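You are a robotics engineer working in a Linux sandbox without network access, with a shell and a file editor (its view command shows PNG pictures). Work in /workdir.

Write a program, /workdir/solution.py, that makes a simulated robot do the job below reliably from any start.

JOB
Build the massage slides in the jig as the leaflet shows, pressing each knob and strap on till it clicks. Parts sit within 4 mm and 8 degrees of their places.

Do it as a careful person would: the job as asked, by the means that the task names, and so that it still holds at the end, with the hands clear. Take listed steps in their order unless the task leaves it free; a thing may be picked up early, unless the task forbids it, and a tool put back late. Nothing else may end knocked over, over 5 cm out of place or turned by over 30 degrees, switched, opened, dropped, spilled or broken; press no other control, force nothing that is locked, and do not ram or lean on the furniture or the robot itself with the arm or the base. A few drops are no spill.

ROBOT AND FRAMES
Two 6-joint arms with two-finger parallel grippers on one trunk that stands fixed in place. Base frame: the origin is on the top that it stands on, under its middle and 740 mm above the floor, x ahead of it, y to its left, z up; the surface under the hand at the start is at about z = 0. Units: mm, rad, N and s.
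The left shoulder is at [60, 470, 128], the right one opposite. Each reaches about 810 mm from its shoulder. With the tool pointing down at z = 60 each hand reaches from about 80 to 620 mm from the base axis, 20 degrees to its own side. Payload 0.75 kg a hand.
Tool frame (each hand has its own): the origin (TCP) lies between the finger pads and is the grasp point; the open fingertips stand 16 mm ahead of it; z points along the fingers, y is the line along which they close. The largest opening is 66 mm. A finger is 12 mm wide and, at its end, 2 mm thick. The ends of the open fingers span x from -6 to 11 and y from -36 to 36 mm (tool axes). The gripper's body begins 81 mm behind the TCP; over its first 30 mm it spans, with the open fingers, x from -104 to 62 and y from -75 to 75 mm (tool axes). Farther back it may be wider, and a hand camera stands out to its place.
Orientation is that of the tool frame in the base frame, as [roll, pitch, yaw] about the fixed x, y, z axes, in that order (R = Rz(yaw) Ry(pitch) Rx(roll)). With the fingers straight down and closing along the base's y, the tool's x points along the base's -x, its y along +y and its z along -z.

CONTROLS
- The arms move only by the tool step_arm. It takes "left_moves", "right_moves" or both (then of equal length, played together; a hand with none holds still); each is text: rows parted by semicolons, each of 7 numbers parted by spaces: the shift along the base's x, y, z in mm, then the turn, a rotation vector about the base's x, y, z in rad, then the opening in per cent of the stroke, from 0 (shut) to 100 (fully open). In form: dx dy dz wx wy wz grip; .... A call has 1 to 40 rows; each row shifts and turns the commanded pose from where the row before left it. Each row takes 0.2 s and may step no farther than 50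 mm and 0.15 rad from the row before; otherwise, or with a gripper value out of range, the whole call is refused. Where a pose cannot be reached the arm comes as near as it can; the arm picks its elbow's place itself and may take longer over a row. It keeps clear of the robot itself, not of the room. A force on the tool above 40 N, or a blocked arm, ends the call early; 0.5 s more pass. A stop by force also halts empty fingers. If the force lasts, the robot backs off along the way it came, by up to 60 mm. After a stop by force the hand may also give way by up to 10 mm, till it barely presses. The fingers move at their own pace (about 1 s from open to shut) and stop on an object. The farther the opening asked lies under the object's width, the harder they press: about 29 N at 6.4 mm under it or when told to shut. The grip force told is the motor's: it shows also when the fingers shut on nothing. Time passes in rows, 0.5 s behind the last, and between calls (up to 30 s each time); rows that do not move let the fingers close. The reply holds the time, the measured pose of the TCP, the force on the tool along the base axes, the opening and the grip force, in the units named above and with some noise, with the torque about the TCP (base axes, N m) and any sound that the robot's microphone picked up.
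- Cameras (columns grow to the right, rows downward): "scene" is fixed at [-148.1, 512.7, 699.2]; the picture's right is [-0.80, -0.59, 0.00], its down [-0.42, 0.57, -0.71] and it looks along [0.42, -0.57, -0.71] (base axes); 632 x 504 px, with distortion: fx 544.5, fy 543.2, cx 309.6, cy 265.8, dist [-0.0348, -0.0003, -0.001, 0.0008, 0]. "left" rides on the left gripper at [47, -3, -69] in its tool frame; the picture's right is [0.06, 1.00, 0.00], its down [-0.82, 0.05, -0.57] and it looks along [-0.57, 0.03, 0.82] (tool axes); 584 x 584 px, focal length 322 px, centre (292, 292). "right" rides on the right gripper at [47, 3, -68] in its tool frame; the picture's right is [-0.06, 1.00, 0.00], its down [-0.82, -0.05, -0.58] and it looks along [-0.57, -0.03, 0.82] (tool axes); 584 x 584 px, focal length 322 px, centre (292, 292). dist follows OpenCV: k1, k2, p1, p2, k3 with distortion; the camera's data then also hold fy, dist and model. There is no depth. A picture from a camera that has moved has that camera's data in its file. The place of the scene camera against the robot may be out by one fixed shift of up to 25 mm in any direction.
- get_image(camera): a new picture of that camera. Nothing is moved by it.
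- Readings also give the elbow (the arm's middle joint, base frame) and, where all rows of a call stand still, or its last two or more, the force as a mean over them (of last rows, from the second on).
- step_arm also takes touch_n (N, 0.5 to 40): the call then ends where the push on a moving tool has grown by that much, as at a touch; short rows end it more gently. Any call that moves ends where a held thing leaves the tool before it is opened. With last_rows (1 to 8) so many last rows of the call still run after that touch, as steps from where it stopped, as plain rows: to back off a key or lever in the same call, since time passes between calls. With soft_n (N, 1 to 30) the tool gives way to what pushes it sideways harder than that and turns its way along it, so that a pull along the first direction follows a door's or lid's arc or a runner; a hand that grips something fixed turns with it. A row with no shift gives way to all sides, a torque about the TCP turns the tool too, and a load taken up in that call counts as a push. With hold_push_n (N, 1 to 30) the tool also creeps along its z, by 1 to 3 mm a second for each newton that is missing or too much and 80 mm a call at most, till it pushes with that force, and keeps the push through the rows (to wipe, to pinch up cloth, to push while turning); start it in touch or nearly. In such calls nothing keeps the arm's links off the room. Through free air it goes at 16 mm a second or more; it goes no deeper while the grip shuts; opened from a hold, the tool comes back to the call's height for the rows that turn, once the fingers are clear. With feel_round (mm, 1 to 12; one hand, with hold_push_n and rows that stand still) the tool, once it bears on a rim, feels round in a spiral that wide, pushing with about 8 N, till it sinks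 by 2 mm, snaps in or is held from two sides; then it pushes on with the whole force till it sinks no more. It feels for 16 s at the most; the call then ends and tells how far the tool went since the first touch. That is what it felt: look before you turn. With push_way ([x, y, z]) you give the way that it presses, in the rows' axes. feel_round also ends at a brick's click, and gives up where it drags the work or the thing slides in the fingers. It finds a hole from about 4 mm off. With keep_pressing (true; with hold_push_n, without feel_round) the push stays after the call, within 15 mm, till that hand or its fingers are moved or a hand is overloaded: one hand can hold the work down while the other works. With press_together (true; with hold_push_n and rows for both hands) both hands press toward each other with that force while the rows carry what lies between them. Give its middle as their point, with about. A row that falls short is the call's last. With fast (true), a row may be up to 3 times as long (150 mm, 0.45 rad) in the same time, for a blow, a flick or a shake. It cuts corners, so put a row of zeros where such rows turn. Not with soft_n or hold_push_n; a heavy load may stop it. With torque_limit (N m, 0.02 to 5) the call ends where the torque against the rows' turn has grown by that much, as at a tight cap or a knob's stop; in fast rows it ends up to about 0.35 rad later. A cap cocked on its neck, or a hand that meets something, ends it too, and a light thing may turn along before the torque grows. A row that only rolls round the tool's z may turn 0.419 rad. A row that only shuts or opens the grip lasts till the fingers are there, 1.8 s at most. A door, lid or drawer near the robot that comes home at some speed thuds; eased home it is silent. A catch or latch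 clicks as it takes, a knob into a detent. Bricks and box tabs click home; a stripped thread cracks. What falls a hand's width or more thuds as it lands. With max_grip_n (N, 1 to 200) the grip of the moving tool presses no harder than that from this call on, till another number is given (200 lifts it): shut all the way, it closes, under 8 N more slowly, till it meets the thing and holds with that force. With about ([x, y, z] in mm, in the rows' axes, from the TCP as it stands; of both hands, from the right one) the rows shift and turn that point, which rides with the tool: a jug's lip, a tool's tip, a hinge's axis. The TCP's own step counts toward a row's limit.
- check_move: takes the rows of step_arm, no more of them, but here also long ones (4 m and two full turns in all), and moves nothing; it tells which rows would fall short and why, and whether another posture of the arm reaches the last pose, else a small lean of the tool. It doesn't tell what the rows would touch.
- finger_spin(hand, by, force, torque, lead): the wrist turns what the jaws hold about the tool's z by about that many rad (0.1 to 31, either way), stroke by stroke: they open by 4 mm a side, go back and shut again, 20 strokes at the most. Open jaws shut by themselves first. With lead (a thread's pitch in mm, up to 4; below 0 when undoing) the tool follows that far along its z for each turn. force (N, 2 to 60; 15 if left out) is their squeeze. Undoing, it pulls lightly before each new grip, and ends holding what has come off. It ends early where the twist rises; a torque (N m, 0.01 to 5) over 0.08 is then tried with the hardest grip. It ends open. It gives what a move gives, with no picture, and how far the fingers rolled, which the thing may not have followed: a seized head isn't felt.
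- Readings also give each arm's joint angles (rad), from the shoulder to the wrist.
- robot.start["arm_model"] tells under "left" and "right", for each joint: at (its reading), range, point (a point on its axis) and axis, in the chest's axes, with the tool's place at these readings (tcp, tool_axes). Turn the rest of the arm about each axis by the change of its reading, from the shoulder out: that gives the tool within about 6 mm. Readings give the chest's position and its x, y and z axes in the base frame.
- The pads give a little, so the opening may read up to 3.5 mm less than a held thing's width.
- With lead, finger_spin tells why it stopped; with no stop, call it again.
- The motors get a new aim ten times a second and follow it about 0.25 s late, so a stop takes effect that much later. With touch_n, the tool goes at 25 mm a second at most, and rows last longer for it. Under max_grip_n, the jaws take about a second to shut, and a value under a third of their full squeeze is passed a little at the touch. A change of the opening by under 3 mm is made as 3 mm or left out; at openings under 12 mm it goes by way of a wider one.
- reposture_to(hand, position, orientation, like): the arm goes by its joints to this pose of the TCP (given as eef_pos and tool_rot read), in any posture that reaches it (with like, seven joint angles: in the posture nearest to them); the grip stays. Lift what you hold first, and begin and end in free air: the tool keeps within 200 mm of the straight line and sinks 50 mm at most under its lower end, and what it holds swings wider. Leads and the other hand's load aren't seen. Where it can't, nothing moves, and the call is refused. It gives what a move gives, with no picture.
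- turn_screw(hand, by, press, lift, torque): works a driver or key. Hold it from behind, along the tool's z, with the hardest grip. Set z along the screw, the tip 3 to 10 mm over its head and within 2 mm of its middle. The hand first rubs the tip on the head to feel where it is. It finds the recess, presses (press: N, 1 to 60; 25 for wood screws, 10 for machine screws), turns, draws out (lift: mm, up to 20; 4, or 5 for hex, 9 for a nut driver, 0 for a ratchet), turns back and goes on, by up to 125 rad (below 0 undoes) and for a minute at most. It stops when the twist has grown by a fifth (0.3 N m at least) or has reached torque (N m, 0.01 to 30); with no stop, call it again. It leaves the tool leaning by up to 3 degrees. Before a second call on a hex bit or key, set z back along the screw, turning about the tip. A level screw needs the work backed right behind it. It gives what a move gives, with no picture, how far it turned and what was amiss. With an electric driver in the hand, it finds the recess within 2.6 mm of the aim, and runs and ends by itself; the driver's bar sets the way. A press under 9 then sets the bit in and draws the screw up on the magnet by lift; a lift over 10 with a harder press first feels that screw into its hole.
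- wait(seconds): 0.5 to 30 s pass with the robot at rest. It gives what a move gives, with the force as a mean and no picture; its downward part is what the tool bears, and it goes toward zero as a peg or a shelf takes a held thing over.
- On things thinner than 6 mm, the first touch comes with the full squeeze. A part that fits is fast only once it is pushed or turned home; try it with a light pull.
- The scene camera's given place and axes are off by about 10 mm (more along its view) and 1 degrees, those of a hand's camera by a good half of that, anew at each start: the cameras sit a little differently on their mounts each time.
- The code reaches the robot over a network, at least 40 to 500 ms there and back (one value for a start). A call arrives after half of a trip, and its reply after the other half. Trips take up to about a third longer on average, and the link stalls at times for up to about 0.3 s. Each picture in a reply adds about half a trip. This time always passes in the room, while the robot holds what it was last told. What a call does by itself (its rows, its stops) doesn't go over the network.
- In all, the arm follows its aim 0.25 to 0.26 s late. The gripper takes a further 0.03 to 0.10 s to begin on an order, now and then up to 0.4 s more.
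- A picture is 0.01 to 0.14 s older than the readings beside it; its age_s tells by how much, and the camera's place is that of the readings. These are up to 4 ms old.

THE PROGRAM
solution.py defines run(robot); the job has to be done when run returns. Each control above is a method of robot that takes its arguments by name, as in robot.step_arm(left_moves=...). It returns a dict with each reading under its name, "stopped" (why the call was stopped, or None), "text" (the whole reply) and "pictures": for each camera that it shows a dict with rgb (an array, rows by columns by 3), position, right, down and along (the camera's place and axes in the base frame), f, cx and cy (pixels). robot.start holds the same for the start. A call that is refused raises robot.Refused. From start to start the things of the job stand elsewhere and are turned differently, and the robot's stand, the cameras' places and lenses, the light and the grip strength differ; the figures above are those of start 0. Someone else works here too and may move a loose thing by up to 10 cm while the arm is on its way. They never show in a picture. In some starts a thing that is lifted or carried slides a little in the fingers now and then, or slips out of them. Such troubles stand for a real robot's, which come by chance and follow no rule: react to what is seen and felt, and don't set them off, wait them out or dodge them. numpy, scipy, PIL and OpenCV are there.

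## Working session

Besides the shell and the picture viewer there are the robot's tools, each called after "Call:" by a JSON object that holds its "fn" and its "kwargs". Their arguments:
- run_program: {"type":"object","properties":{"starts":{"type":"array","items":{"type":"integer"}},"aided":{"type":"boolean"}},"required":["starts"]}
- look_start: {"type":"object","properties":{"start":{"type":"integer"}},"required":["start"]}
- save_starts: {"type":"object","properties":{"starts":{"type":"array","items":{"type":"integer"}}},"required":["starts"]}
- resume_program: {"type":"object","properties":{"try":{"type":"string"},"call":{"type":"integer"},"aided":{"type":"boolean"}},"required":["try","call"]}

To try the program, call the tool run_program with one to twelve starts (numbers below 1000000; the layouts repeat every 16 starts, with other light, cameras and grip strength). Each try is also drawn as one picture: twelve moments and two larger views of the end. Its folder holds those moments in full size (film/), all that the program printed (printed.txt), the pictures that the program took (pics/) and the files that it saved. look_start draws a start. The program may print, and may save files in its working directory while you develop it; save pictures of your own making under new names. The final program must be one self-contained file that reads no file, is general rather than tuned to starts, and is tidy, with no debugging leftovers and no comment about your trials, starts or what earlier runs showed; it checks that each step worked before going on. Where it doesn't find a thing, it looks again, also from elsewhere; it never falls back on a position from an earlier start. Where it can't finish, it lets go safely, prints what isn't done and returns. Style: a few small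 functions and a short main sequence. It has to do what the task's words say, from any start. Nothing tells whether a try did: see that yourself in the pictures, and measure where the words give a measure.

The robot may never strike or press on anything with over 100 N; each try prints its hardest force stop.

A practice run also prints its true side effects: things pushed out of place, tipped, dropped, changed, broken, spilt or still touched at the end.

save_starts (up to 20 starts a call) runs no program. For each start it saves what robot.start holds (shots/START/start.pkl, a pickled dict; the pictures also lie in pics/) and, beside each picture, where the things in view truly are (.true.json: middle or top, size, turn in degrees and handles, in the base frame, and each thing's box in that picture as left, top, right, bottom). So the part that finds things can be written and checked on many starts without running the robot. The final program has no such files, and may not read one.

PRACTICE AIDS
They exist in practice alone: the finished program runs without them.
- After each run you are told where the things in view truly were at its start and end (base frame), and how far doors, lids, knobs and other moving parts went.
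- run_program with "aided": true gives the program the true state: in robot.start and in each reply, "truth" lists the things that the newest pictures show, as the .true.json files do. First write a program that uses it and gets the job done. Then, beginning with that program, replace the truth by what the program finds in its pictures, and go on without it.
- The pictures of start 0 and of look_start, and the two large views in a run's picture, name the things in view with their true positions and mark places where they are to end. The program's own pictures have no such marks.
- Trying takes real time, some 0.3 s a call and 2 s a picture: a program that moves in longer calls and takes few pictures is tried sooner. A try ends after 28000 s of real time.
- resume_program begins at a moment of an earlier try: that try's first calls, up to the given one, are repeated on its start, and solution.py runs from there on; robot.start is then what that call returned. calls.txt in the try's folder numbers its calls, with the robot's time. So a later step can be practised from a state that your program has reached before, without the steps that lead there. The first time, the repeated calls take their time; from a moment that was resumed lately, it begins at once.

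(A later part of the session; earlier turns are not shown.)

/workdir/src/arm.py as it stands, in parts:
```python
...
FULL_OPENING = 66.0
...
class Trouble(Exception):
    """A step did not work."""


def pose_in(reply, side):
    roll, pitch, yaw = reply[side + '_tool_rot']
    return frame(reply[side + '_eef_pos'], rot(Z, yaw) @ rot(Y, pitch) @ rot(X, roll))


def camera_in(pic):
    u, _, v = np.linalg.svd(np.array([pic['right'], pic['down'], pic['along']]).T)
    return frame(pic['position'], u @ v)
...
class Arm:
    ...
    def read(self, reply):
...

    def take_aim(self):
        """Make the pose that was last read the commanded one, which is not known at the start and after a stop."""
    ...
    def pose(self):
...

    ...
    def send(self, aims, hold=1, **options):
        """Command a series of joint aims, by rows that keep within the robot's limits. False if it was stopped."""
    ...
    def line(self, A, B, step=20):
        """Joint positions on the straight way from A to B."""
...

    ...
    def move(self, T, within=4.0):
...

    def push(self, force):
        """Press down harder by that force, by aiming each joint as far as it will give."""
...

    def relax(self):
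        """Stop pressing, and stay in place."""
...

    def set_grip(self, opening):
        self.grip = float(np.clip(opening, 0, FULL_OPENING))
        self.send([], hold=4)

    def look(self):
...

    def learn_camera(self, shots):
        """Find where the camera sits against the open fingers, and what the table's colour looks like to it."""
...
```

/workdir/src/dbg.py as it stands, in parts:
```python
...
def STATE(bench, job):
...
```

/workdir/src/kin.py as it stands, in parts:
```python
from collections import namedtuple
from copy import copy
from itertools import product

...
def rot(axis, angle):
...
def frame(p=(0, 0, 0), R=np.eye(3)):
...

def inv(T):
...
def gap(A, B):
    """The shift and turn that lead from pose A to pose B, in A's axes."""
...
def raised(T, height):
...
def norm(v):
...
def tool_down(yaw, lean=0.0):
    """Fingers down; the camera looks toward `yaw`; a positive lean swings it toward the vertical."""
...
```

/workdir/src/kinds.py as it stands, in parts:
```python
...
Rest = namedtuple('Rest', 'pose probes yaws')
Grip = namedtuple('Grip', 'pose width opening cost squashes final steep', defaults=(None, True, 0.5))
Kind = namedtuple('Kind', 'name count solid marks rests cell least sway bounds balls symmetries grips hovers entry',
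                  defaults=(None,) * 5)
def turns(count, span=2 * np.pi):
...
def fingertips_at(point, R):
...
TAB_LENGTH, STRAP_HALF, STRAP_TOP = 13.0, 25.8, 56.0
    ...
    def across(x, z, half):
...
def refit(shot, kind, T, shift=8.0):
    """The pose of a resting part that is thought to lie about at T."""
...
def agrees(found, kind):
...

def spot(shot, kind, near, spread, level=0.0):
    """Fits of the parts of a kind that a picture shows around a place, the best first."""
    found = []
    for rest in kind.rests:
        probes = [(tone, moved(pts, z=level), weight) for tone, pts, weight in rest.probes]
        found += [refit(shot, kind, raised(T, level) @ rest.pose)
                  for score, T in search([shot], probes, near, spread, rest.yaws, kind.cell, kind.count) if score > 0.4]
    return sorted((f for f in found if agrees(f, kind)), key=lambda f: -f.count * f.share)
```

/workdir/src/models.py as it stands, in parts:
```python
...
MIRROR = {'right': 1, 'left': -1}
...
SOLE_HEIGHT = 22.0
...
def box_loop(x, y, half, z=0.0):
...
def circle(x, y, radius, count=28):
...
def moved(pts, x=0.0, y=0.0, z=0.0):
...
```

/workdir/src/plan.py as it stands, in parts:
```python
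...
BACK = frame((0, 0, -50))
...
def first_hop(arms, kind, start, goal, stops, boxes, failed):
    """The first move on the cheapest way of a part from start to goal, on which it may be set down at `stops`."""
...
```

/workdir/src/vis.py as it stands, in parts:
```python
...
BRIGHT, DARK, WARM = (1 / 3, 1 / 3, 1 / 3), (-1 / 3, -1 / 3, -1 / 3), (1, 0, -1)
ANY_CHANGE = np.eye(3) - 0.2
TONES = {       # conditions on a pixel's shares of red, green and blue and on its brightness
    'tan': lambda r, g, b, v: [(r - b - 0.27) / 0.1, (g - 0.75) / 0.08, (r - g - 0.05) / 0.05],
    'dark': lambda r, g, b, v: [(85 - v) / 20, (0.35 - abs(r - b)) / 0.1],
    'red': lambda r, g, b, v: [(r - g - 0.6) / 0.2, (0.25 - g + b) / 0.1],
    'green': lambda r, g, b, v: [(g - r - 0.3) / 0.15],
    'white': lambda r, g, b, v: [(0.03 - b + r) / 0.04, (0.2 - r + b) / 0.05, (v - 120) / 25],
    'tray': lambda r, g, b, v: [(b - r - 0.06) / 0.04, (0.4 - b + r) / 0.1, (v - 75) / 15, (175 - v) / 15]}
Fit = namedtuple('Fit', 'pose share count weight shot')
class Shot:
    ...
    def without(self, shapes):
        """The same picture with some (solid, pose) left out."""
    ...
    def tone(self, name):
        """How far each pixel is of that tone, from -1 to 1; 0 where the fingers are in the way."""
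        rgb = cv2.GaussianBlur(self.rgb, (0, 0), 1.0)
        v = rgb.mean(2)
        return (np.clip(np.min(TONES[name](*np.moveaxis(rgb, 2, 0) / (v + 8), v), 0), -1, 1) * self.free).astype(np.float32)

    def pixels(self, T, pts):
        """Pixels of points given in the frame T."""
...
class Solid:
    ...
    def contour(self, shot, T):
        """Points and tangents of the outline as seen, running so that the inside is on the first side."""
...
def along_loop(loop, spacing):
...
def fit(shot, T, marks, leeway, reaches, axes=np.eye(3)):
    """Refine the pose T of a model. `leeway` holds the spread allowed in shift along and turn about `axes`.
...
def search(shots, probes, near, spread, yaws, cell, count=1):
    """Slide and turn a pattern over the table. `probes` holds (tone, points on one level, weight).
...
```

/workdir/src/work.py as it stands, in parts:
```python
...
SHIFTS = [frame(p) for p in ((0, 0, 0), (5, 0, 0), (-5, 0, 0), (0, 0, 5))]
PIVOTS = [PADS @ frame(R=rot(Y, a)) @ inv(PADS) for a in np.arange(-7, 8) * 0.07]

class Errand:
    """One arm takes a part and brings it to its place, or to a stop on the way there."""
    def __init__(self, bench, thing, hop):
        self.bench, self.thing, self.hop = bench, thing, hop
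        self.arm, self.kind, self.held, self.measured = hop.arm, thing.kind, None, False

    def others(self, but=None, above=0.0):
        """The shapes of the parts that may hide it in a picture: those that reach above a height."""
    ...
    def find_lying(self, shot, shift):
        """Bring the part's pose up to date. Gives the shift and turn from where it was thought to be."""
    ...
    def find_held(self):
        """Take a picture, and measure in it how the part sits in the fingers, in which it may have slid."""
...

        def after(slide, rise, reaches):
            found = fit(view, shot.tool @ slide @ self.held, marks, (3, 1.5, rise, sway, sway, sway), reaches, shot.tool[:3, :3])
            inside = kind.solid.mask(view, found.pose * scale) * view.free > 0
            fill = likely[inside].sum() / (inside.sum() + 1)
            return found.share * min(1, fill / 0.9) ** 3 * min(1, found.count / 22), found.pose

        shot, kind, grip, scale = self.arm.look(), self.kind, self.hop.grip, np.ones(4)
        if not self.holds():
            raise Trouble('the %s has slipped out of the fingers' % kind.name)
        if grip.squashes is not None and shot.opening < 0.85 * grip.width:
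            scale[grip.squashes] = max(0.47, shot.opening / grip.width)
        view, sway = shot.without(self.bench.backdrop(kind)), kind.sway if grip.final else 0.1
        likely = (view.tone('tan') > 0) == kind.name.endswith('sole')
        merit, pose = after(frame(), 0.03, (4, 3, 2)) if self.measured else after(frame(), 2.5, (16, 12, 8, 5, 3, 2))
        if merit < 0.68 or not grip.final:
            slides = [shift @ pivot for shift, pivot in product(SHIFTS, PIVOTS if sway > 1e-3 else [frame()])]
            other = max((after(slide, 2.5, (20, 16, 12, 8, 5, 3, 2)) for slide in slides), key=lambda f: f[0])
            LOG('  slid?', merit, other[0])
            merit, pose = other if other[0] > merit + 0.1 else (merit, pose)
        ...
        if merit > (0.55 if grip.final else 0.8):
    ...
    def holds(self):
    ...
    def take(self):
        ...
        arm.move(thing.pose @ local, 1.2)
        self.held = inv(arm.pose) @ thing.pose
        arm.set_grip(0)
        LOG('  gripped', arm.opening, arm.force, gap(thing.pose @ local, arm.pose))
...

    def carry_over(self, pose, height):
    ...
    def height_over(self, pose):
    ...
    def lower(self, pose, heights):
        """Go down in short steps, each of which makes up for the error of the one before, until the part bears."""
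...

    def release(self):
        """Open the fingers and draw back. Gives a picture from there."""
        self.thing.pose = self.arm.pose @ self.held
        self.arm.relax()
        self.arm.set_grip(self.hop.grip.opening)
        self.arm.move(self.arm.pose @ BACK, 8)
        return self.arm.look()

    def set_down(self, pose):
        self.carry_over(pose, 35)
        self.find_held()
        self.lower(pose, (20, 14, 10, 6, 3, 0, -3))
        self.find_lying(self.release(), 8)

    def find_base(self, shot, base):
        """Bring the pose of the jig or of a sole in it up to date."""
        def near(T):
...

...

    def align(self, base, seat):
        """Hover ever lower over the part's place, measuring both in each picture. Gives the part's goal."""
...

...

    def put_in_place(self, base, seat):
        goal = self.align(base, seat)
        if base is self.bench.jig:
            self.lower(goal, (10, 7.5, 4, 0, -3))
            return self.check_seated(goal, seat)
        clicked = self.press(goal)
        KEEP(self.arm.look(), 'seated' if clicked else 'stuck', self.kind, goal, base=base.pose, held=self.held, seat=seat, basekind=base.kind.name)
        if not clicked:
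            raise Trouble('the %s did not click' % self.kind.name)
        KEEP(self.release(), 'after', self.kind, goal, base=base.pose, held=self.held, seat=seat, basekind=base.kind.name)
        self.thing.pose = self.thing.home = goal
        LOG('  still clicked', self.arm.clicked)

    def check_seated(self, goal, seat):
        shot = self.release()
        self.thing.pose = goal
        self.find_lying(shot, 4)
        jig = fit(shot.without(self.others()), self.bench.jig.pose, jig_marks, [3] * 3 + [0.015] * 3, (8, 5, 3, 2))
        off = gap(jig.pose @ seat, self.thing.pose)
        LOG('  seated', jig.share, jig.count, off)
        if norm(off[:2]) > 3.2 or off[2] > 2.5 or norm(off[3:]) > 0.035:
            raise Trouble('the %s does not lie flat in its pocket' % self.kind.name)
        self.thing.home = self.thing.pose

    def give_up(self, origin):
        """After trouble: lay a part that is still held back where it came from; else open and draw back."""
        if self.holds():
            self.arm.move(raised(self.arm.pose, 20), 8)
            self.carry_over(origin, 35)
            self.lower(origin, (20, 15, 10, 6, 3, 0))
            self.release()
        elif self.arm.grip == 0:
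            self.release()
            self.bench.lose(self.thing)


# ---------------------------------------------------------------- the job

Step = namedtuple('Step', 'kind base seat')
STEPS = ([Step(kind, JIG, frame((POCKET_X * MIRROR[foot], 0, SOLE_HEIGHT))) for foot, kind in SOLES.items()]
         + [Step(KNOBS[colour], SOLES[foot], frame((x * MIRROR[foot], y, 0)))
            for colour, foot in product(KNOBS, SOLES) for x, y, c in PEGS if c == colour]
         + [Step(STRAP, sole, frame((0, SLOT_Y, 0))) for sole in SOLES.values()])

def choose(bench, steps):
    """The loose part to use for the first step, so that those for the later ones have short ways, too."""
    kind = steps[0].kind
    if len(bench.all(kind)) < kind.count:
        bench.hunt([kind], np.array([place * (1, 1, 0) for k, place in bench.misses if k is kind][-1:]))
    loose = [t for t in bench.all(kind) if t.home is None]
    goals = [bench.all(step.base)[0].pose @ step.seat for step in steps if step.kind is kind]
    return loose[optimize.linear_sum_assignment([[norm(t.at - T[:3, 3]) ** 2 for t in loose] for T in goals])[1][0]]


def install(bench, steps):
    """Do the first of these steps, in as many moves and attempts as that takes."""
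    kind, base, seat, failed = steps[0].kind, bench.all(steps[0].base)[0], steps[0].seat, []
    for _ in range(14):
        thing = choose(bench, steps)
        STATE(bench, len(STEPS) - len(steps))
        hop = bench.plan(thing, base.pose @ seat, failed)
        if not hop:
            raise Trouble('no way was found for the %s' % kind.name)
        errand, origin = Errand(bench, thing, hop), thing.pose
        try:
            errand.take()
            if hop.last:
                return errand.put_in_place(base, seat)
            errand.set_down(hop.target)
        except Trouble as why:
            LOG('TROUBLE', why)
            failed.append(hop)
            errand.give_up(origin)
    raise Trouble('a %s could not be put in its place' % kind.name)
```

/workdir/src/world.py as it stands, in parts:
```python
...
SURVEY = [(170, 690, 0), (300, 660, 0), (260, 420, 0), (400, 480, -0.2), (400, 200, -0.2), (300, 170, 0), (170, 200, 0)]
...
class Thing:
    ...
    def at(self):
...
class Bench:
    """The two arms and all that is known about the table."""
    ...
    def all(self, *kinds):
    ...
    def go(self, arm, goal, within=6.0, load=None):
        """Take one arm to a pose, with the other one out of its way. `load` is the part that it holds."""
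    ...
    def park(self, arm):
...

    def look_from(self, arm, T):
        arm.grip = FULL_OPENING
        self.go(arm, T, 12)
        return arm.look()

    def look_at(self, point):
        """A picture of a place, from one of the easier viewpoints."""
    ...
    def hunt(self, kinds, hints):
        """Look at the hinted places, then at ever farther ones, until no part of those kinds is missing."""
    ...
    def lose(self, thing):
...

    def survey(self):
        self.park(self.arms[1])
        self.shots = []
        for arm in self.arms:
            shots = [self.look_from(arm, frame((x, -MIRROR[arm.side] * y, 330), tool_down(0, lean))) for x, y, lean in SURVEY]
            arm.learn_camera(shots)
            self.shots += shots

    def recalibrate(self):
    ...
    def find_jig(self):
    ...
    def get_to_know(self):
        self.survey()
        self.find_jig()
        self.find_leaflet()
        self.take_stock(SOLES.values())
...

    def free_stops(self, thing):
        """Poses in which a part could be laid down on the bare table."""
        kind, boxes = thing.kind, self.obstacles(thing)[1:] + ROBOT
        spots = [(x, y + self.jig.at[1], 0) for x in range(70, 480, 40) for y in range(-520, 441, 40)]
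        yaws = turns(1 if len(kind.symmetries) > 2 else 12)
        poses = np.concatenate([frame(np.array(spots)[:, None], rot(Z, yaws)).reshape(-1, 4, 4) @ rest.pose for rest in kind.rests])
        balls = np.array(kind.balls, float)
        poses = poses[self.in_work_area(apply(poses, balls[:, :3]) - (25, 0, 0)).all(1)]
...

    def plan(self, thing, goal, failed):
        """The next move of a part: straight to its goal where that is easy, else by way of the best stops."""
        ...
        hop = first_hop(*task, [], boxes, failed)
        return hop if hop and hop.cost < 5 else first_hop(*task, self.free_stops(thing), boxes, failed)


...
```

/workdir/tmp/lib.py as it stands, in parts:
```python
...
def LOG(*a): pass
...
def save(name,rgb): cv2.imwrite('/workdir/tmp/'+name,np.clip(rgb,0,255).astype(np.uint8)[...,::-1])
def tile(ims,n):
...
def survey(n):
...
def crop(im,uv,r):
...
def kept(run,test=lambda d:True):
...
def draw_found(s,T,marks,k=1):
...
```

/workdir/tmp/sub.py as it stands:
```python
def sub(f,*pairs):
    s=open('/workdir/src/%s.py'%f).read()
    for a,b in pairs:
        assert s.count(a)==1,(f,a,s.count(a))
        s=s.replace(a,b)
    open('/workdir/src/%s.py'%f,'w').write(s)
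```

```bash
cd /workdir/tmp; cp -r ../src ../src_020A; cat > e3.py <<'EOF'
from sub import sub
sub('kin',("from collections import namedtuple\n","from collections import namedtuple\nfrom contextlib import suppress\n"))
sub('arm',
('''    """A step did not work."""
''','''    """A step did not work."""


def persist(action, *arguments):
    """Try an action with one argument after the other, until it goes without trouble."""
    for argument in arguments[:-1]:
        with suppress(Trouble):
            return action(argument)
    return action(arguments[-1])
'''),
("""        self.grip = float(np.clip(opening, 0, FULL_OPENING))
""","""        self.grip = opening
"""))
sub('vis',
("""TONES = {       # conditions on a pixel's shares of red, green and blue and on its brightness
    'tan': lambda r, g, b, v: [(r - b - 0.27) / 0.1, (g - 0.75) / 0.08, (r - g - 0.05) / 0.05],
    'dark': lambda r, g, b, v: [(85 - v) / 20, (0.35 - abs(r - b)) / 0.1],
    'red': lambda r, g, b, v: [(r - g - 0.6) / 0.2, (0.25 - g + b) / 0.1],
    'green': lambda r, g, b, v: [(g - r - 0.3) / 0.15],
    'white': lambda r, g, b, v: [(0.03 - b + r) / 0.04, (0.2 - r + b) / 0.05, (v - 120) / 25],
    'tray': lambda r, g, b, v: [""","""TONES = {       # conditions on a pixel's shares of red, green and blue, on its brightness and on that around it
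    'tan': lambda r, g, b, v, around: [(r - b - 0.27) / 0.1, (g - 0.75) / 0.08, (r - g - 0.05) / 0.05],
    'dark': lambda r, g, b, v, around: [(85 - v) / 20, (0.35 - abs(r - b)) / 0.1],
    'red': lambda r, g, b, v, around: [(r - g - 0.6) / 0.2, (0.25 - g + b) / 0.1],
    'green': lambda r, g, b, v, around: [(g - r - 0.3) / 0.15],
    'white': lambda r, g, b, v, around: [(0.04 - b + r) / 0.04, (0.2 - r + b) / 0.05, (v - 120) / 25, (v - around) / 4],
    'tray': lambda r, g, b, v, around: ["""),
("""        return (np.clip(np.min(TONES[name](*np.moveaxis(rgb, 2, 0) / (v + 8), v), 0), -1, 1) * self.free).astype(np.float32)
""","""        around = ndimage.uniform_filter(v, int(28 * self.f / self.pose[2, 3]))
        conditions = TONES[name](*np.moveaxis(rgb, 2, 0) / (v + 8), v, around)
        return (np.clip(np.min(conditions, 0), -1, 1) * self.free).astype(np.float32)
"""))
sub('world',
("""        arm.grip = FULL_OPENING
        self.go(arm, T, 12)
        return arm.look()
""","""        arm.grip = FULL_OPENING
        with suppress(Trouble):
            self.go(arm, T, 12)
        return arm.look()
"""),
("""    def look_from(self, arm, T):
""","""    def leave(self):
        \"\"\"Set down whatever is still held, right where it is, and take the hand away.\"\"\"
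        arm = self.working
        if arm and arm.grip == 0:
            arm.send(arm.line(arm.pose, raised(arm.pose, 18 - arm.pose[2, 3])), touch_n=6)
            arm.set_grip(FULL_OPENING)
        if arm:
            persist(self.park, arm, arm)

    def look_from(self, arm, T):
"""),
("""    def survey(self):
        self.park(self.arms[1])
        self.shots = []
        for arm in self.arms:
            shots = [self.look_from(arm, frame((x, -MIRROR[arm.side] * y, 330), tool_down(0, lean))) for x, y, lean in SURVEY]
            arm.learn_camera(shots)
            self.shots += shots
""","""    def survey(self, height):
        \"\"\"Look over the whole table with each hand's camera, and find the jig.\"\"\"
        self.park(self.arms[1])
        self.shots = []
        for arm in self.arms:
            shots = [self.look_from(arm, frame((x, -MIRROR[arm.side] * y, height), tool_down(0, lean))) for x, y, lean in SURVEY]
            arm.learn_camera(shots)
            self.shots += shots
        self.find_jig()
"""),
("""        self.survey()
        self.find_jig()
""","""        persist(self.survey, 330, 290, 310)
"""),
('''        """Poses in which a part could be laid down on the bare table."""
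''','''        """Poses in which a part could be laid down on the bare table, no farther from upright than it is now."""
'''),
("""        spots = [(x, y + self.jig.at[1], 0) for x in range(70, 480, 40) for y in range(-520, 441, 40)]
        yaws = turns(1 if len(kind.symmetries) > 2 else 12)
        poses = np.concatenate([frame(np.array(spots)[:, None], rot(Z, yaws)).reshape(-1, 4, 4) @ rest.pose for rest in kind.rests])
""","""        spots = np.array([[(x, y + self.jig.at[1], 0)] for x in range(70, 480, 40) for y in range(-520, 441, 40)])
        poses = np.concatenate([frame(spots, rot(Z, turns(min(12, len(rest.yaws))))).reshape(-1, 4, 4) @ rest.pose
                                for rest in kind.rests if rest.pose[2, 2] > thing.pose[2, 2] - 0.5])
"""))
s=open('/workdir/src/work.py').read()
a=s.index("    def release(self):"); b=s.index("    def find_base(")
s=s[:a]+'''    def release(self):
        """Open the fingers and draw back."""
        self.thing.pose = self.arm.pose @ self.held
        self.arm.relax()
        self.arm.set_grip(self.hop.grip.opening)
        with suppress(Trouble):
            self.arm.move(self.arm.pose @ BACK, 8)

    def set_down(self, pose):
        self.carry_over(pose, 35)
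        self.find_held()
        self.lower(pose, (20, 14, 10, 6, 3, 0, -3))
        self.release()
        self.find_lying(self.arm.look(), 8)

'''+s[b:]
a=s.index("    def align("); b=s.index("# ---------------------------------------------------------------- the job")
s=s[:a]+'''    def put_in_place(self, base, seat):
        form = inv(base.pose @ seat) @ self.hop.target
        seat = seat @ min(self.kind.symmetries, key=lambda S: norm(gap(form, S)[3:]))
        self.carry_over(base.pose @ seat, self.kind.hovers[0])
        self.find_base(self.find_held(), base)
        if base is self.bench.jig:
            self.lay_in(base, seat)
        else:
            self.press_on(base, seat)
        self.thing.home = self.thing.pose

    def align(self, base, seat):
        """Hover just over the part's place and measure both in one picture. Gives the part's goal."""
        self.arm.move(raised(base.pose @ seat, self.kind.hovers[1]) @ inv(self.held), 1.5)
        self.find_base(self.find_held(), base)
        return base.pose @ seat

    def lay_in(self, jig, seat):
        """Lower a sole into its pocket, and see that it lies flat in it."""
        goal = self.align(jig, seat)
        self.lower(goal, (10, 7.5, 4, 0, -3))
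        self.release()
        shot, self.thing.pose = self.arm.look(), goal
        self.find_lying(shot, 4)
        seen = fit(shot.without(self.others()), jig.pose, jig_marks, [3] * 3 + [0.015] * 3, (8, 5, 3, 2))
        off = gap(seen.pose @ seat, self.thing.pose)
        LOG('  seated', seen.share, seen.count, off)
        if norm(off[:2]) > 3.2 or off[2] > 2.5 or norm(off[3:]) > 0.035:
            raise Trouble('the %s does not lie flat in its pocket' % self.kind.name)

    def press(self, goal):
        """Lower the part and push it on. False if it only stands on a rim."""
        arm, entry = self.arm, self.kind.entry
        self.lower(goal, (entry + 2.5, entry + 0.5, *np.arange(entry - 2, -1.5, -2.5)))
        for _ in range(10):
            entered = arm.clicked or self.height_over(goal) < entry - 2.5
            if arm.clicked or arm.force[2] > (27 if entered else 10):
                break
            arm.push(6)
            LOG('   push', (arm.pose @ self.held)[:3, 3] - goal[:3, 3], arm.force)
        return entered

    def press_on(self, sole, seat):
        """Press a knob or strap on till it clicks: at a few aims in turn, and last by feeling for the way in."""
        arm, arm.heard = self.arm, ''
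        for inward, aside in AIMS:
            goal = self.align(sole, seat)
            if self.press(frame(rot(Z, arm.q[0]) @ (-inward, aside, 0)) @ goal):
                break
            LOG('   rim', inward, aside)
        for force in (19, 28):
            if not arm.clicked:
                arm.send([], hold=5, hold_push_n=force, feel_round=3, push_way=[0, 0, -1])
                LOG('   felt', force, (arm.pose @ self.held)[:3, 3] - goal[:3, 3], arm.force)
        if not arm.clicked:
            raise Trouble('the %s did not click' % self.kind.name)
        self.release()
        self.thing.pose = goal
        if not arm.clicked:
            self.bench.lose(self.thing)
            raise Trouble('the %s came off again' % self.kind.name)

    def give_up(self, rise):
        """After trouble: lay a part that is still held back where it came from; else open and draw back."""
        if self.arm.grip == 0:
            self.arm.set_grip(0)
            if self.holds():
                self.bench.go(self.arm, raised(self.arm.pose, rise), 8)
                self.carry_over(self.origin, 35)
                self.lower(self.origin, (20, 15, 10, 6, 3, 0))
            else:
                self.bench.lose(self.thing, self.arm.pose @ self.held)
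            self.release()


'''+s[b:]
a=s.index("def choose(")
s=s[:a]+'''def choose(bench, steps):
    """The loose part to use for the first step, so that those for the later ones have short ways, too."""
    kind = steps[0].kind
    if len(bench.all(kind)) < kind.count:
        bench.hunt([kind], np.array([place * (1, 1, 0) for k, place in bench.misses if k is kind][-1:]))
    loose = [t for t in bench.all(kind) if t.home is None]
    goals = [bench.all(step.base)[0].pose @ step.seat for step in steps if step.kind is kind]
    return loose[optimize.linear_sum_assignment([[norm(t.at - T[:3, 3]) ** 2 for t in loose] for T in goals])[1][0]]


def install(bench, steps):
    """Do the first of these steps, in as many moves and attempts as that takes."""
    base, seat, failed = bench.all(steps[0].base)[0], steps[0].seat, []
    for _ in range(MOST_MOVES):
        thing = choose(bench, steps)
        STATE(bench, len(STEPS) - len(steps))
        errand = Errand(bench, thing, bench.plan(thing, base.pose @ seat, failed))
        try:
            errand.take()
            if errand.hop.last:
                return errand.put_in_place(base, seat)
            errand.set_down(errand.hop.target)
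        except Trouble as why:
            print('Trying again: %s.' % why)
            LOG('TROUBLE', why)
            failed.append(errand.hop)
            persist(errand.give_up, 20, 40, 10)
    raise Trouble('a %s could not be put in its place' % steps[0].kind.name)


def run(robot):
    bench, steps = Bench(robot), list(STEPS)
    try:
        bench.get_to_know()
        while steps:
            install(bench, steps)
            del steps[0]
        print('Both slides are built.')
    except (Trouble, robot.Refused) as why:
        print('Stopped: %s. Not in place: %s.' % (why, ', '.join(step.kind.name for step in steps)))
    with suppress(Trouble, robot.Refused):
        bench.leave()
'''
open('/workdir/src/work.py','w').write(s)
sub('work',
("""PIVOTS = [""","""AIMS = [(0.5, 0), (1.3, 0), (0.5, 1), (0.5, -1), (-0.3, 0)]     # toward the shoulder (a push drags the hand out), and aside
PIVOTS = ["""),
("""        self.arm, self.kind, self.held, self.measured = hop.arm, thing.kind, None, False
""","""        self.arm, self.kind, self.origin = hop.arm, thing.kind, thing.pose
        self.held, self.measured = None, False      # the part's pose in the tool frame, and whether a picture gave it
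"""),
("""        self.held = inv(arm.pose) @ thing.pose
""","""        self.origin, self.held = thing.pose, inv(arm.pose) @ thing.pose
"""),
("""            if self.holds():
                self.bench.go(self.arm, raised(self.arm.pose, rise), 8)
                self.carry_over(self.origin, 35)
                self.lower(self.origin, (20, 15, 10, 6, 3, 0))
            else:
                self.bench.lose(self.thing, self.arm.pose @ self.held)
            self.release()
""","""            if not self.holds():
                self.release()
                return self.bench.lose(self.thing)
            if self.arm.adrift:
                self.arm.take_aim()
            self.arm.move(raised(self.arm.pose, rise), 8)
            self.carry_over(self.origin, 35)
            self.lower(self.origin, (20, 15, 10, 6, 3, 0))
            self.release()
"""),
("Step = namedtuple(","MOST_MOVES = 16\nStep = namedtuple("))
sub('world',
("""        return hop if hop and hop.cost < 5 else first_hop(*task, self.free_stops(thing), boxes, failed)
""","""        if not hop or hop.cost > 5:
            hop = first_hop(*task, self.free_stops(thing), boxes, failed)
        if not hop:
            raise Trouble('no way was found for a %s' % thing.kind.name)
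        return hop
"""))
EOF
python3 e3.py
cat > v9.py <<'EOF'
from lib import *
ims=[]
for n in (1,2,6,9,15):
    for s in kept('022_start%d'%n,lambda d:d['tag'].startswith('drop') and 'sole' not in d['kind']):
        c=[t for t in s.truth if s.kind.name.split()[0] in t['name']]
        t=min(c,key=lambda t:norm((t['centre']-s.T[:3,3])[:2]))
        if t['tilt']>160 or (t['tilt']>40 and 'knob' in t['name']):
            r=25 if 'knob' in t['name'] else 75
            im=crop(s.rgb.clip(0,255).astype(np.uint8),s.pixels(np.eye(4),np.array([t['centre']]))[0],r)
            ims.append(cv2.resize(im,(150,150),interpolation=cv2.INTER_CUBIC))
save('m.png',tile(ims,8))
EOF
python3 v9.py
```

```text
(no output)
```

View /workdir/tmp/m.png

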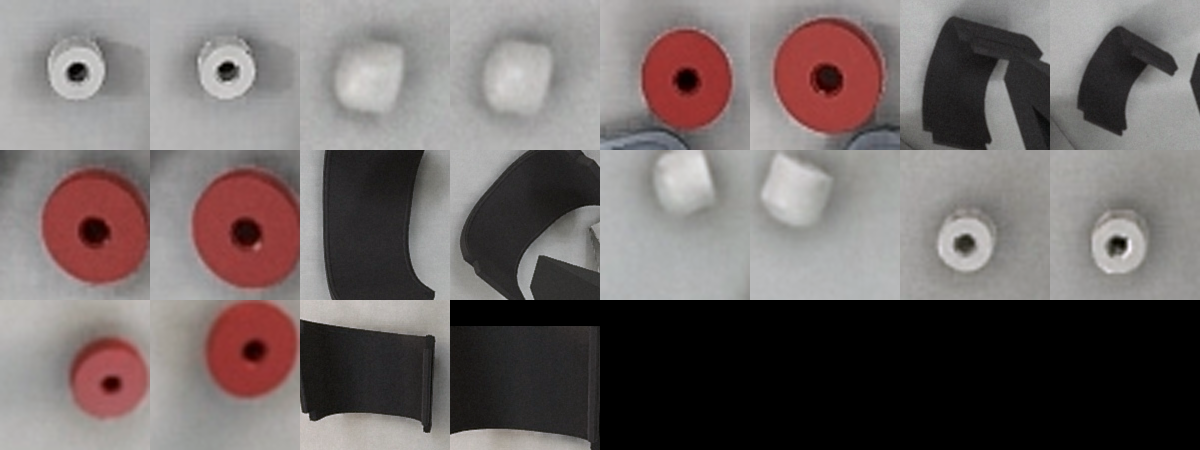

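```bash
cd /workdir/tmp; cat > e4.py <<'EOF'
from sub import sub
sub('kinds',
("""# A Rest is a way in which a loose part lies on a level: its pose there, the pattern that it shows, the turns to try.
""","""# A Rest holds poses in which a loose part may lie on a level, the pattern that they show, and the turns to try.
"""),
("Rest = namedtuple('Rest', 'pose probes yaws')","Rest = namedtuple('Rest', 'poses probes yaws')"),
("""def outline_marks(solid, weights):
    return lambda shot, T, rough=False: [(*solid.contour(shot, T), weights, False)]


""",""),
("rest = Rest(frame((0, 0, SOLE_HEIGHT)), ","rest = Rest([frame((0, 0, SOLE_HEIGHT))], "),
("""    probes = [(colour, moved(circle(0, 0, 0.5 * radius)[0], z=0.8 * height), 1),
              (colour, moved(circle(0, 0, radius + 8)[0], z=0.5 * height), -1)]
    grips = [Grip(fingertips_at((0, 0, 3.5 + 5 * abs(lean)), tool_down(0, lean)), 2 * radius, 2 * radius + 13,
                  12 * lean ** 2) for lean in (0, -0.2, -0.4, -0.55)]
    return Kind(colour + ' knob', count, solid, outline_marks(solid, ANY_CHANGE), [Rest(frame(), probes, [0])], 2, 0.55, 1e-4,
""","""    hole, around = circle(0, 0, 3.2, 16)

    def marks(shot, T, rough=False):
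        from_below = (inv(T) @ shot.pose)[2, 3] < -0.4 * norm(shot.pose[:3, 3] - T[:3, 3])
        return [(*solid.contour(shot, T), ANY_CHANGE, False)] + [(hole, -around, DARK, False)] * int(from_below)

    probes = [(colour, moved(circle(0, 0, 0.55 * radius)[0], z=0.8 * height), 1),
              (colour, moved(circle(0, 0, radius + 6)[0], z=0.5 * height), -1)]
    on_its_side = frame((0, 0, radius), rot(Z, turns(12)) @ rot(Y, np.pi / 2)) @ frame((0, 0, -height / 2))
    rest = Rest([frame(), frame((0, 0, height), rot(X, np.pi)), *on_its_side], probes, [0])
    grips = [Grip(fingertips_at((0, 0, 3.5 + 5 * abs(lean)), tool_down(0, lean)), 2 * radius, 2 * radius + 13,
                  25 * lean ** 2) for lean in (0, -0.2, -0.4)]
    grips += [Grip(fingertips_at((0, 0, z), tool_down(0, lean)) @ frame((0, 0, deep)), 2 * radius, 2 * radius + 13, 1,
                   final=False) for lean, z, deep in ((-0.92, 6, 0), (0.62, 5.5, 0), (np.pi / 2, 5.5, 4), (-np.pi / 2, 5.5, 4),
                                                      (np.pi - 0.92, 6, 2), (np.pi + 0.62, 6, 2), (np.pi, 8, 0))]
    return Kind(colour + ' knob', count, solid, marks, [rest], 2, 0.55, 1e-4,
"""),
("""    standing = frame((0, 0, TAB_LENGTH))
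""","""    standing, overturned = frame((0, 0, TAB_LENGTH)), frame((0, 0, STRAP_TOP), rot(X, np.pi))
"""),
("""             (standing, [(across(x, z, 20), 1) for x, z in ((36, -6), (36, 25), (22, 50), (7, 54))]
              + [(along_loop(box_loop(0, 0, (55, 42), z), 10)[0], -1.5) for z in (-13, 50)], turns(18, np.pi))]
    rests = [Rest(T, [""","""             (standing, upright, turns(18, np.pi)), (overturned, upright, turns(18, np.pi))]
    rests = [Rest([T], ["""),
("""    shows = [(lying,""","""    upright = ([(across(x, z, 20), 1) for x, z in ((36, -6), (36, 25), (22, 50), (7, 54))]
               + [(along_loop(box_loop(0, 0, (55, 42), z), 10)[0], -1.5) for z in (-13, 50)])
    shows = [(lying,"""),
("""    for side, (yaw, lean) in product((-1, 1), ((np.pi / 2, -0.9), (np.pi / 2, -0.75), (-np.pi / 2, 0.6), (-np.pi / 2, 0.75))):
        grips.append(Grip(fingertips_at((37.1 * side, 11, 2), edge_on @ tool_down(yaw, lean)), 4.6, 24, 1, final=False))
""","""    for (way, z), side, lean in product(((-1, 2), (1, 12)), (-1, 1), (-0.9, -0.75, 0.6, 0.75)):
        R = edge_on @ tool_down(way * np.sign(lean) * np.pi / 2, lean)
        grips.append(Grip(fingertips_at((37.1 * side, 11, z), R), 4.6, 24, 1, final=False))
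"""),
("solid, outline_marks(solid, DARK), rests, 3, 0.87, 0.015,\n                ","solid, lambda shot, T, rough=False: [(*solid.contour(shot, T), DARK, False)], rests, 3, 0.87, 0.015,\n                "),
("[Rest(frame((0, 0, floor)), probes,","[Rest([frame((0, 0, floor))], probes,"),
("""    spin, rise = (0.1, 2 + 60 * kind.sway) if kind.sway > 1e-3 else (kind.sway, 0.2)
""","""    spin, rise = 0.1, 2 + 60 * kind.sway if kind.sway > 1e-3 else 0.2
"""),
("""        found += [refit(shot, kind, raised(T, level) @ rest.pose)
                  for score, T in search([shot], probes, near, spread, rest.yaws, kind.cell, kind.count) if score > 0.4]
""","""        found += [refit(shot, kind, raised(T, level) @ pose)
                  for score, T in search([shot], probes, near, spread, rest.yaws, kind.cell, kind.count) if score > 0.4
                  for pose in rest.poses]
"""))
sub('world',
("""        poses = np.concatenate([frame(spots, rot(Z, turns(min(12, len(rest.yaws))))).reshape(-1, 4, 4) @ rest.pose
                                for rest in kind.rests if rest.pose[2, 2] > thing.pose[2, 2] - 0.5])
""","""        poses = np.concatenate([frame(spots, rot(Z, turns(min(12, len(rest.yaws))))).reshape(-1, 4, 4) @ pose
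                                for rest in kind.rests for pose in rest.poses if pose[2, 2] > thing.pose[2, 2] - 0.5])
"""))
EOF
python3 e4.py
cat > ev9.py <<'EOF'
from lib import *
def hyp(s,kind,near,level,spread):
    rest=kind.rests[0]; probes=[(t,moved(p,z=level),w) for t,p,w in rest.probes]
    sc,T=search([s],probes,near,spread,rest.yaws,kind.cell,1)[0]
    F=[refit(s,kind,raised(T,level)@p) for p in rest.poses]
    F=F[:2]+[max(F[2:],key=lambda f:f.count*f.share**3)]
    return sc,F
if __name__=='__main__':
  for n in (1,2,6,9,15):
    for s in kept('022_start%d'%n,lambda d:d['tag'].startswith('drop') and 'knob' in d['kind']):
        c=[t for t in s.truth if s.kind.name.split()[0] in t['name']]
        t=min(c,key=lambda t:norm((t['centre']-s.T[:3,3])[:2]))
        if t['centre'][2]>9 or (t['tilt']<20 and 'white' not in t['name']): continue
        t0=time.time(); sc,F=hyp(s,s.kind,np.array(t['centre'],float),0,40)
        print(n,s.n,s.kind.name[:3],'tilt',t['tilt'],'sc %.2f'%sc,' '.join('%.2f/%d'%(f.share,f.count) for f in F),'%.1fs'%(time.time()-t0))
EOF
python3 ev9.py
```

```text
1 128 whi tilt 180 sc 0.58 0.60/31 0.91/62 0.84/52 0.2s
1 130 whi tilt 180 sc 0.60 0.54/28 0.88/60 0.81/48 0.2s
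1 192 whi tilt 90 sc 0.98 0.66/37 0.51/35 0.90/55 0.2s
1 194 whi tilt 90 sc 0.99 0.71/40 0.53/36 1.00/60 0.2s
1 224 red tilt 175 sc 1.00 1.00/74 0.96/86 0.73/57 0.2s
1 226 red tilt 175 sc 1.00 1.00/74 0.96/86 0.76/61 0.2s
2 101 whi tilt 0 sc 0.93 1.00/52 0.79/54 0.81/48 0.2s
2 103 whi tilt 0 sc 0.92 1.00/52 0.79/54 0.87/52 0.2s
2 115 whi tilt 0 sc 0.98 1.00/52 0.79/54 0.77/47 0.2s
2 117 whi tilt 0 sc 0.99 0.98/51 0.78/53 0.87/53 0.2s
2 130 red tilt 180 sc 1.00 1.00/74 1.00/90 0.72/58 0.2s
2 132 red tilt 180 sc 1.00 1.00/74 0.96/86 0.70/58 0.2s
2 177 whi tilt 0 sc 0.97 0.90/47 0.69/47 0.77/47 0.2s
2 179 whi tilt 0 sc 0.95 0.85/44 0.65/44 0.75/44 0.2s
6 110 whi tilt 0 sc 0.85 0.92/48 0.69/47 0.70/43 0.2s
6 112 whi tilt 0 sc 0.96 0.79/41 0.62/42 0.81/42 0.2s
6 131 whi tilt 0 sc 0.89 0.87/45 0.72/49 0.75/45 0.2s
6 133 whi tilt 0 sc 0.93 0.75/39 0.54/37 0.85/50 0.2s
6 188 whi tilt 0 sc 1.00 0.62/35 0.50/36 0.64/38 0.2s
6 190 whi tilt 0 sc 0.83 0.62/35 0.51/37 0.73/38 0.2s
9 114 whi tilt 0 sc 0.97 0.83/43 0.54/37 0.68/39 0.2s
9 116 whi tilt 0 sc 0.94 0.92/48 0.71/48 0.70/43 0.2s
9 128 whi tilt 0 sc 0.92 0.98/51 0.76/52 0.75/46 0.2s
9 130 whi tilt 0 sc 0.98 0.87/45 0.63/43 0.74/45 0.2s
15 126 whi tilt 90 sc 0.97 0.71/37 0.49/33 0.96/49 0.2s
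15 128 whi tilt 90 sc 0.89 0.79/41 0.56/38 1.00/59 0.2s
15 193 whi tilt 170 sc 0.82 0.77/40 0.78/53 0.76/44 0.2s
15 195 whi tilt 170 sc 0.76 0.81/42 0.79/54 0.77/43 0.2s
15 230 red tilt 180 sc 0.81 1.00/78 0.97/87 0.85/68 0.2s
15 232 red tilt 180 sc 1.00 1.00/74 0.94/85 0.76/60 0.2s
```

```bash
cd /workdir/tmp; cat > e5.py <<'EOF'
from sub import sub
sub('kinds',
("circle(0, 0, 3.2, 16)","circle(0, 0, 3.2, 60)"),
("""        found += [refit(shot, kind, raised(T, level) @ pose)
                  for score, T in search([shot], probes, near, spread, rest.yaws, kind.cell, kind.count) if score > 0.4
                  for pose in rest.poses]
    return sorted((f for f in found if agrees(f, kind)), key=lambda f: -f.count * f.share)
""","""        found += [max((refit(shot, kind, raised(T, level) @ pose) for pose in rest.poses), key=likelihood)
                  for score, T in search([shot], probes, near, spread, rest.yaws, kind.cell, kind.count) if score > 0.4]
    return sorted((f for f in found if agrees(f, kind)), key=likelihood, reverse=True)
"""),
("""def spot(shot,""","""def likelihood(found):
    \"\"\"A fit's merit against others in the same place; in doubt, a part is taken to be upright.\"\"\"
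    return found.count * found.share * (1 if found.pose[2, 2] > 0.5 else 0.7)


def spot(shot,"""))
EOF
python3 e5.py
cat > ev10.py <<'EOF'
from ev9 import *
R=[]
for n in sys.argv[1:]:
    for s in kept('020_start'+n,lambda d:d['tag']=='lying' and 'knob' in d['kind']):
        sc,F=hyp(s.masked,s.kind,s.T[:3,3],round(s.T[2,3]),15)
        L=[likelihood(f) for f in F]; R.append((max(L[1:])/(L[0]+1e-6),n,s.n,s.kind.name,round(sc,2),' '.join('%.2f/%d'%(f.share,f.count) for f in F)))
for r in sorted(R,reverse=True)[:6]: print(r)
print(len(R),'lowest score',sorted((r[4],r[1:4]) for r in R)[:4])
EOF
(python3 ev10.py 13 17 18 19 20 22 > a.txt &  python3 ev10.py 23 24 26 27 30 > b.txt; wait); cat a.txt b.txt
```

```text
(np.float64(0.7411764483622026), '13', 380, 'green knob', 0.99, '0.68/49 0.42/56 0.72/49')
(np.float64(0.7312945570168772), '20', 610, 'white knob', 0.93, '0.95/53 0.46/53 0.92/57')
(np.float64(0.6922215450556118), '19', 194, 'red knob', 1.0, '0.65/51 0.40/53 0.63/52')
(np.float64(0.6914853640510177), '18', 220, 'red knob', 1.0, '0.66/49 0.28/38 0.64/50')
(np.float64(0.6872121206063138), '18', 608, 'white knob', 0.8, '0.84/47 0.32/37 0.79/49')
(np.float64(0.6662353630909411), '17', 242, 'red knob', 0.98, '0.71/55 0.28/38 0.68/54')
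107 lowest score [(0.8, ('18', 608, 'white knob')), (0.82, ('18', 610, 'white knob')), (0.85, ('13', 552, 'white knob')), (0.89, ('18', 453, 'green knob'))]
(np.float64(1.2510743336377312), '23', 359, 'green knob', 1.0, '0.61/44 0.33/44 0.83/58')
(np.float64(1.0012714185795435), '23', 330, 'green knob', 0.97, '0.61/44 0.37/49 0.77/50')
(np.float64(0.9506563746277686), '24', 311, 'green knob', 0.97, '0.65/47 0.36/47 0.83/50')
(np.float64(0.8293900055431774), '24', 224, 'red knob', 1.0, '0.65/48 0.40/54 0.67/55')
(np.float64(0.8176212377843363), '27', 335, 'green knob', 0.99, '0.65/47 0.38/50 0.73/49')
(np.float64(0.7805654967580236), '27', 557, 'white knob', 1.0, '0.96/54 0.51/59 0.97/60')
82 lowest score [(0.97, ('23', 330, 'green knob')), (0.97, ('24', 311, 'green knob')), (0.97, ('26', 314, 'green knob')), (0.97, ('26', 494, 'green knob'))]
```

```bash
cd /workdir/tmp; cat > v10.py <<'EOF'
from ev9 import *
ims=[]
for r,n in (('23',359),('23',330),('24',311),('19',194),('24',224),('20',610)):
    s=kept('020_start'+r,lambda d:d['tag']=='lying' and d['n']==n)[0]
    uv=s.pixels(s.T,np.array([(0,0,7.)]))[0]
    raw=cv2.resize(s.rgb.clip(0,255).astype(np.uint8),None,fx=2.4,fy=2.4,interpolation=cv2.INTER_CUBIC)
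    ims.append(np.vstack([crop(raw,uv*2.4,100),crop(draw_found(s,s.T,s.kind.marks,2.4),uv*2.4,100)]))
save('m.png',tile(ims,6))
EOF
python3 v10.py
```

```text
(no output)
```

View /workdir/tmp/m.png

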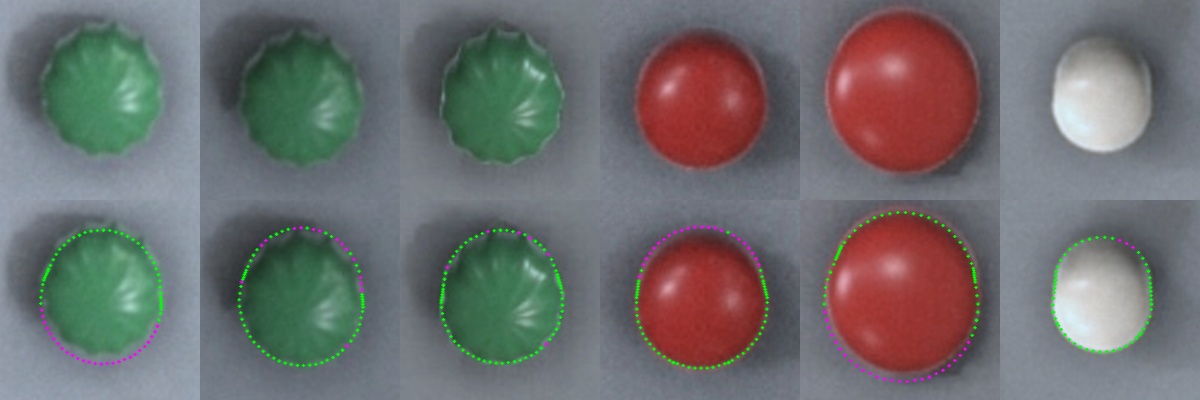

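```bash
cd /workdir/tmp; cat > e6.py <<'EOF'
from sub import sub
sub('kinds',
("for r, z in profile], 1.5)","for r, z in profile], radius / 8)"),
("""        from_below = (inv(T) @ shot.pose)[2, 3] < -0.4 * norm(shot.pose[:3, 3] - T[:3, 3])
        return [(*solid.contour(shot, T), ANY_CHANGE, False)] + [(hole, -around, DARK, False)] * int(from_below)
""","""        \"\"\"The outline, and the hole if it shows. Seen steeply, the wall mirrors its ground and so hides its foot.\"\"\"
        steepness = (inv(T) @ shot.pose)[2, 3] / norm(shot.pose[:3, 3] - T[:3, 3])
        pts, tangents = solid.contour(shot, T)
        shows = (pts[:, 2] > 2) | (steepness < 0.925)
        return [(pts[shows], tangents[shows], ANY_CHANGE, False)] + [(hole, -around, DARK, False)] * int(steepness < -0.4)
"""))
EOF
python3 e6.py; sed -i "s/^print(len(R).*/print(len(R),'lowest share',sorted((r[5],r[1:4]) for r in R)[:5])/" ev10.py
(python3 ev10.py 13 17 18 19 20 22 > a.txt &  python3 ev10.py 23 24 26 27 30 > b.txt; wait); cat a.txt b.txt; python3 ev9.py | grep -v "tilt 0 .* 1.00/" ; cat ev4.py
```

```text
(np.float64(1.0102040445231166), '22', 399, 'green knob', 0.98, '0.78/35 0.41/55 0.71/55')
(np.float64(0.9947494524797641), '13', 410, 'green knob', 0.99, '0.77/37 0.42/56 0.70/58')
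(np.float64(0.9154104239049331), '18', 610, 'white knob', 0.82, '0.91/73 0.39/54 0.78/112')
(np.float64(0.8697322773663598), '22', 483, 'green knob', 0.97, '0.85/41 0.39/52 0.74/59')
(np.float64(0.8499940263832795), '19', 326, 'green knob', 0.96, '0.84/41 0.40/54 0.77/54')
(np.float64(0.8296296142661183), '22', 589, 'white knob', 1.0, '1.00/54 0.56/76 0.89/72')
107 lowest share [('0.67/52 0.34/45 0.61/49', ('17', 279, 'red knob')), ('0.71/55 0.28/38 0.68/54', ('17', 242, 'red knob')), ('0.76/59 0.27/36 0.63/50', ('20', 253, 'red knob')), ('0.77/37 0.42/56 0.70/58', ('13', 410, 'green knob')), ('0.78/35 0.41/55 0.71/55', ('22', 399, 'green knob'))]
(np.float64(1.0647886969997282), '26', 434, 'green knob', 1.0, '0.79/38 0.40/54 0.80/57')
(np.float64(0.990980372725875), '30', 536, 'white knob', 0.99, '1.00/51 0.52/71 0.95/76')
(np.float64(0.937804195672694), '23', 359, 'green knob', 1.0, '0.96/43 0.34/45 0.81/68')
(np.float64(0.9305643266048044), '30', 511, 'white knob', 0.99, '1.00/48 0.57/78 0.90/71')
(np.float64(0.9289151598940286), '27', 335, 'green knob', 0.99, '0.87/39 0.37/50 0.77/58')
(np.float64(0.9268978000843915), '27', 504, 'white knob', 1.0, '1.00/47 0.45/61 0.88/71')
82 lowest share [('0.71/55 0.37/50 0.64/49', ('24', 249, 'red knob')), ('0.76/59 0.49/68 0.80/60', ('23', 477, 'green knob')), ('0.77/60 0.27/38 0.67/55', ('24', 286, 'red knob')), ('0.79/38 0.40/54 0.80/57', ('26', 434, 'green knob')), ('0.81/63 0.29/39 0.58/46', ('23', 262, 'red knob'))]
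1 128 whi tilt 180 sc 0.58 0.64/30 0.93/127 0.80/67 0.2s
1 130 whi tilt 180 sc 0.60 1.00/51 0.93/126 0.81/66 0.2s
1 192 whi tilt 90 sc 0.98 0.90/46 0.36/49 0.90/71 0.2s
1 194 whi tilt 90 sc 0.99 0.90/46 0.38/52 1.00/79 0.2s
1 224 red tilt 175 sc 1.00 1.00/48 0.98/131 0.73/57 0.2s
1 226 red tilt 175 sc 1.00 1.00/45 0.86/115 0.76/61 0.2s
2 130 red tilt 180 sc 1.00 1.00/45 0.96/129 0.72/58 0.2s
2 132 red tilt 180 sc 1.00 1.00/45 0.88/118 0.70/58 0.2s
2 179 whi tilt 0 sc 0.95 0.91/40 0.47/64 0.77/63 0.2s
6 112 whi tilt 0 sc 0.96 0.85/40 0.44/60 0.80/59 0.2s
6 131 whi tilt 0 sc 0.89 0.89/42 0.60/82 0.81/58 0.2s
6 133 whi tilt 0 sc 0.93 0.79/37 0.49/67 0.84/67 0.2s
6 188 whi tilt 0 sc 1.00 0.61/49 0.39/54 0.63/50 0.2s
6 190 whi tilt 0 sc 0.83 0.62/50 0.42/59 0.73/54 0.2s
15 126 whi tilt 90 sc 0.97 0.64/30 0.37/50 0.93/68 0.2s
15 128 whi tilt 90 sc 0.89 0.91/43 0.40/55 1.00/82 0.2s
15 193 whi tilt 170 sc 0.82 0.64/30 0.84/114 0.75/60 0.2s
15 195 whi tilt 170 sc 0.76 0.60/28 0.76/104 0.74/56 0.2s
15 230 red tilt 180 sc 0.81 1.00/78 0.95/127 0.85/68 0.2s
15 232 red tilt 180 sc 1.00 1.00/45 0.86/115 0.76/60 0.2s
from lib import *
class FakeArm: pass
def replay(s,held,measured):
    e=Errand.__new__(Errand); e.kind=s.kind; e.held=held; e.measured=measured; e.thing=Thing(s.kind,s.T)
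    a=FakeArm(); a.look=lambda:s.masked; a.grip=0; a.opening=s.opening; e.arm=a
    sq=s.d['squash']; e.hop=Hop(a,Grip(None,sq[1],0,0,sq[0],sq[1]>5),None,None,None)
    e.bench=FakeArm(); e.bench.backdrop=lambda k:[]
    import lib; out=[]; lib.LOG=lambda *a:out.append(a)
    try: e.find_held()
    except Trouble as t: pass
    return [o for o in out if 'held' in o[0]][0][1],len(out)>1,gap(held,e.held)
if __name__=='__main__':
  for run in sys.argv[1:]:
    R={}
    for s in kept(run,lambda d:d['tag']=='held'):
        m,multi,g=replay(s,inv(s.tool)@s.T,True); R.setdefault(s.kind.name,[]).append('%.2f%s'%(m,'*' if multi else ''))
    print(run)
    for k,v in R.items(): print('  ',k,' '.join(v))
```

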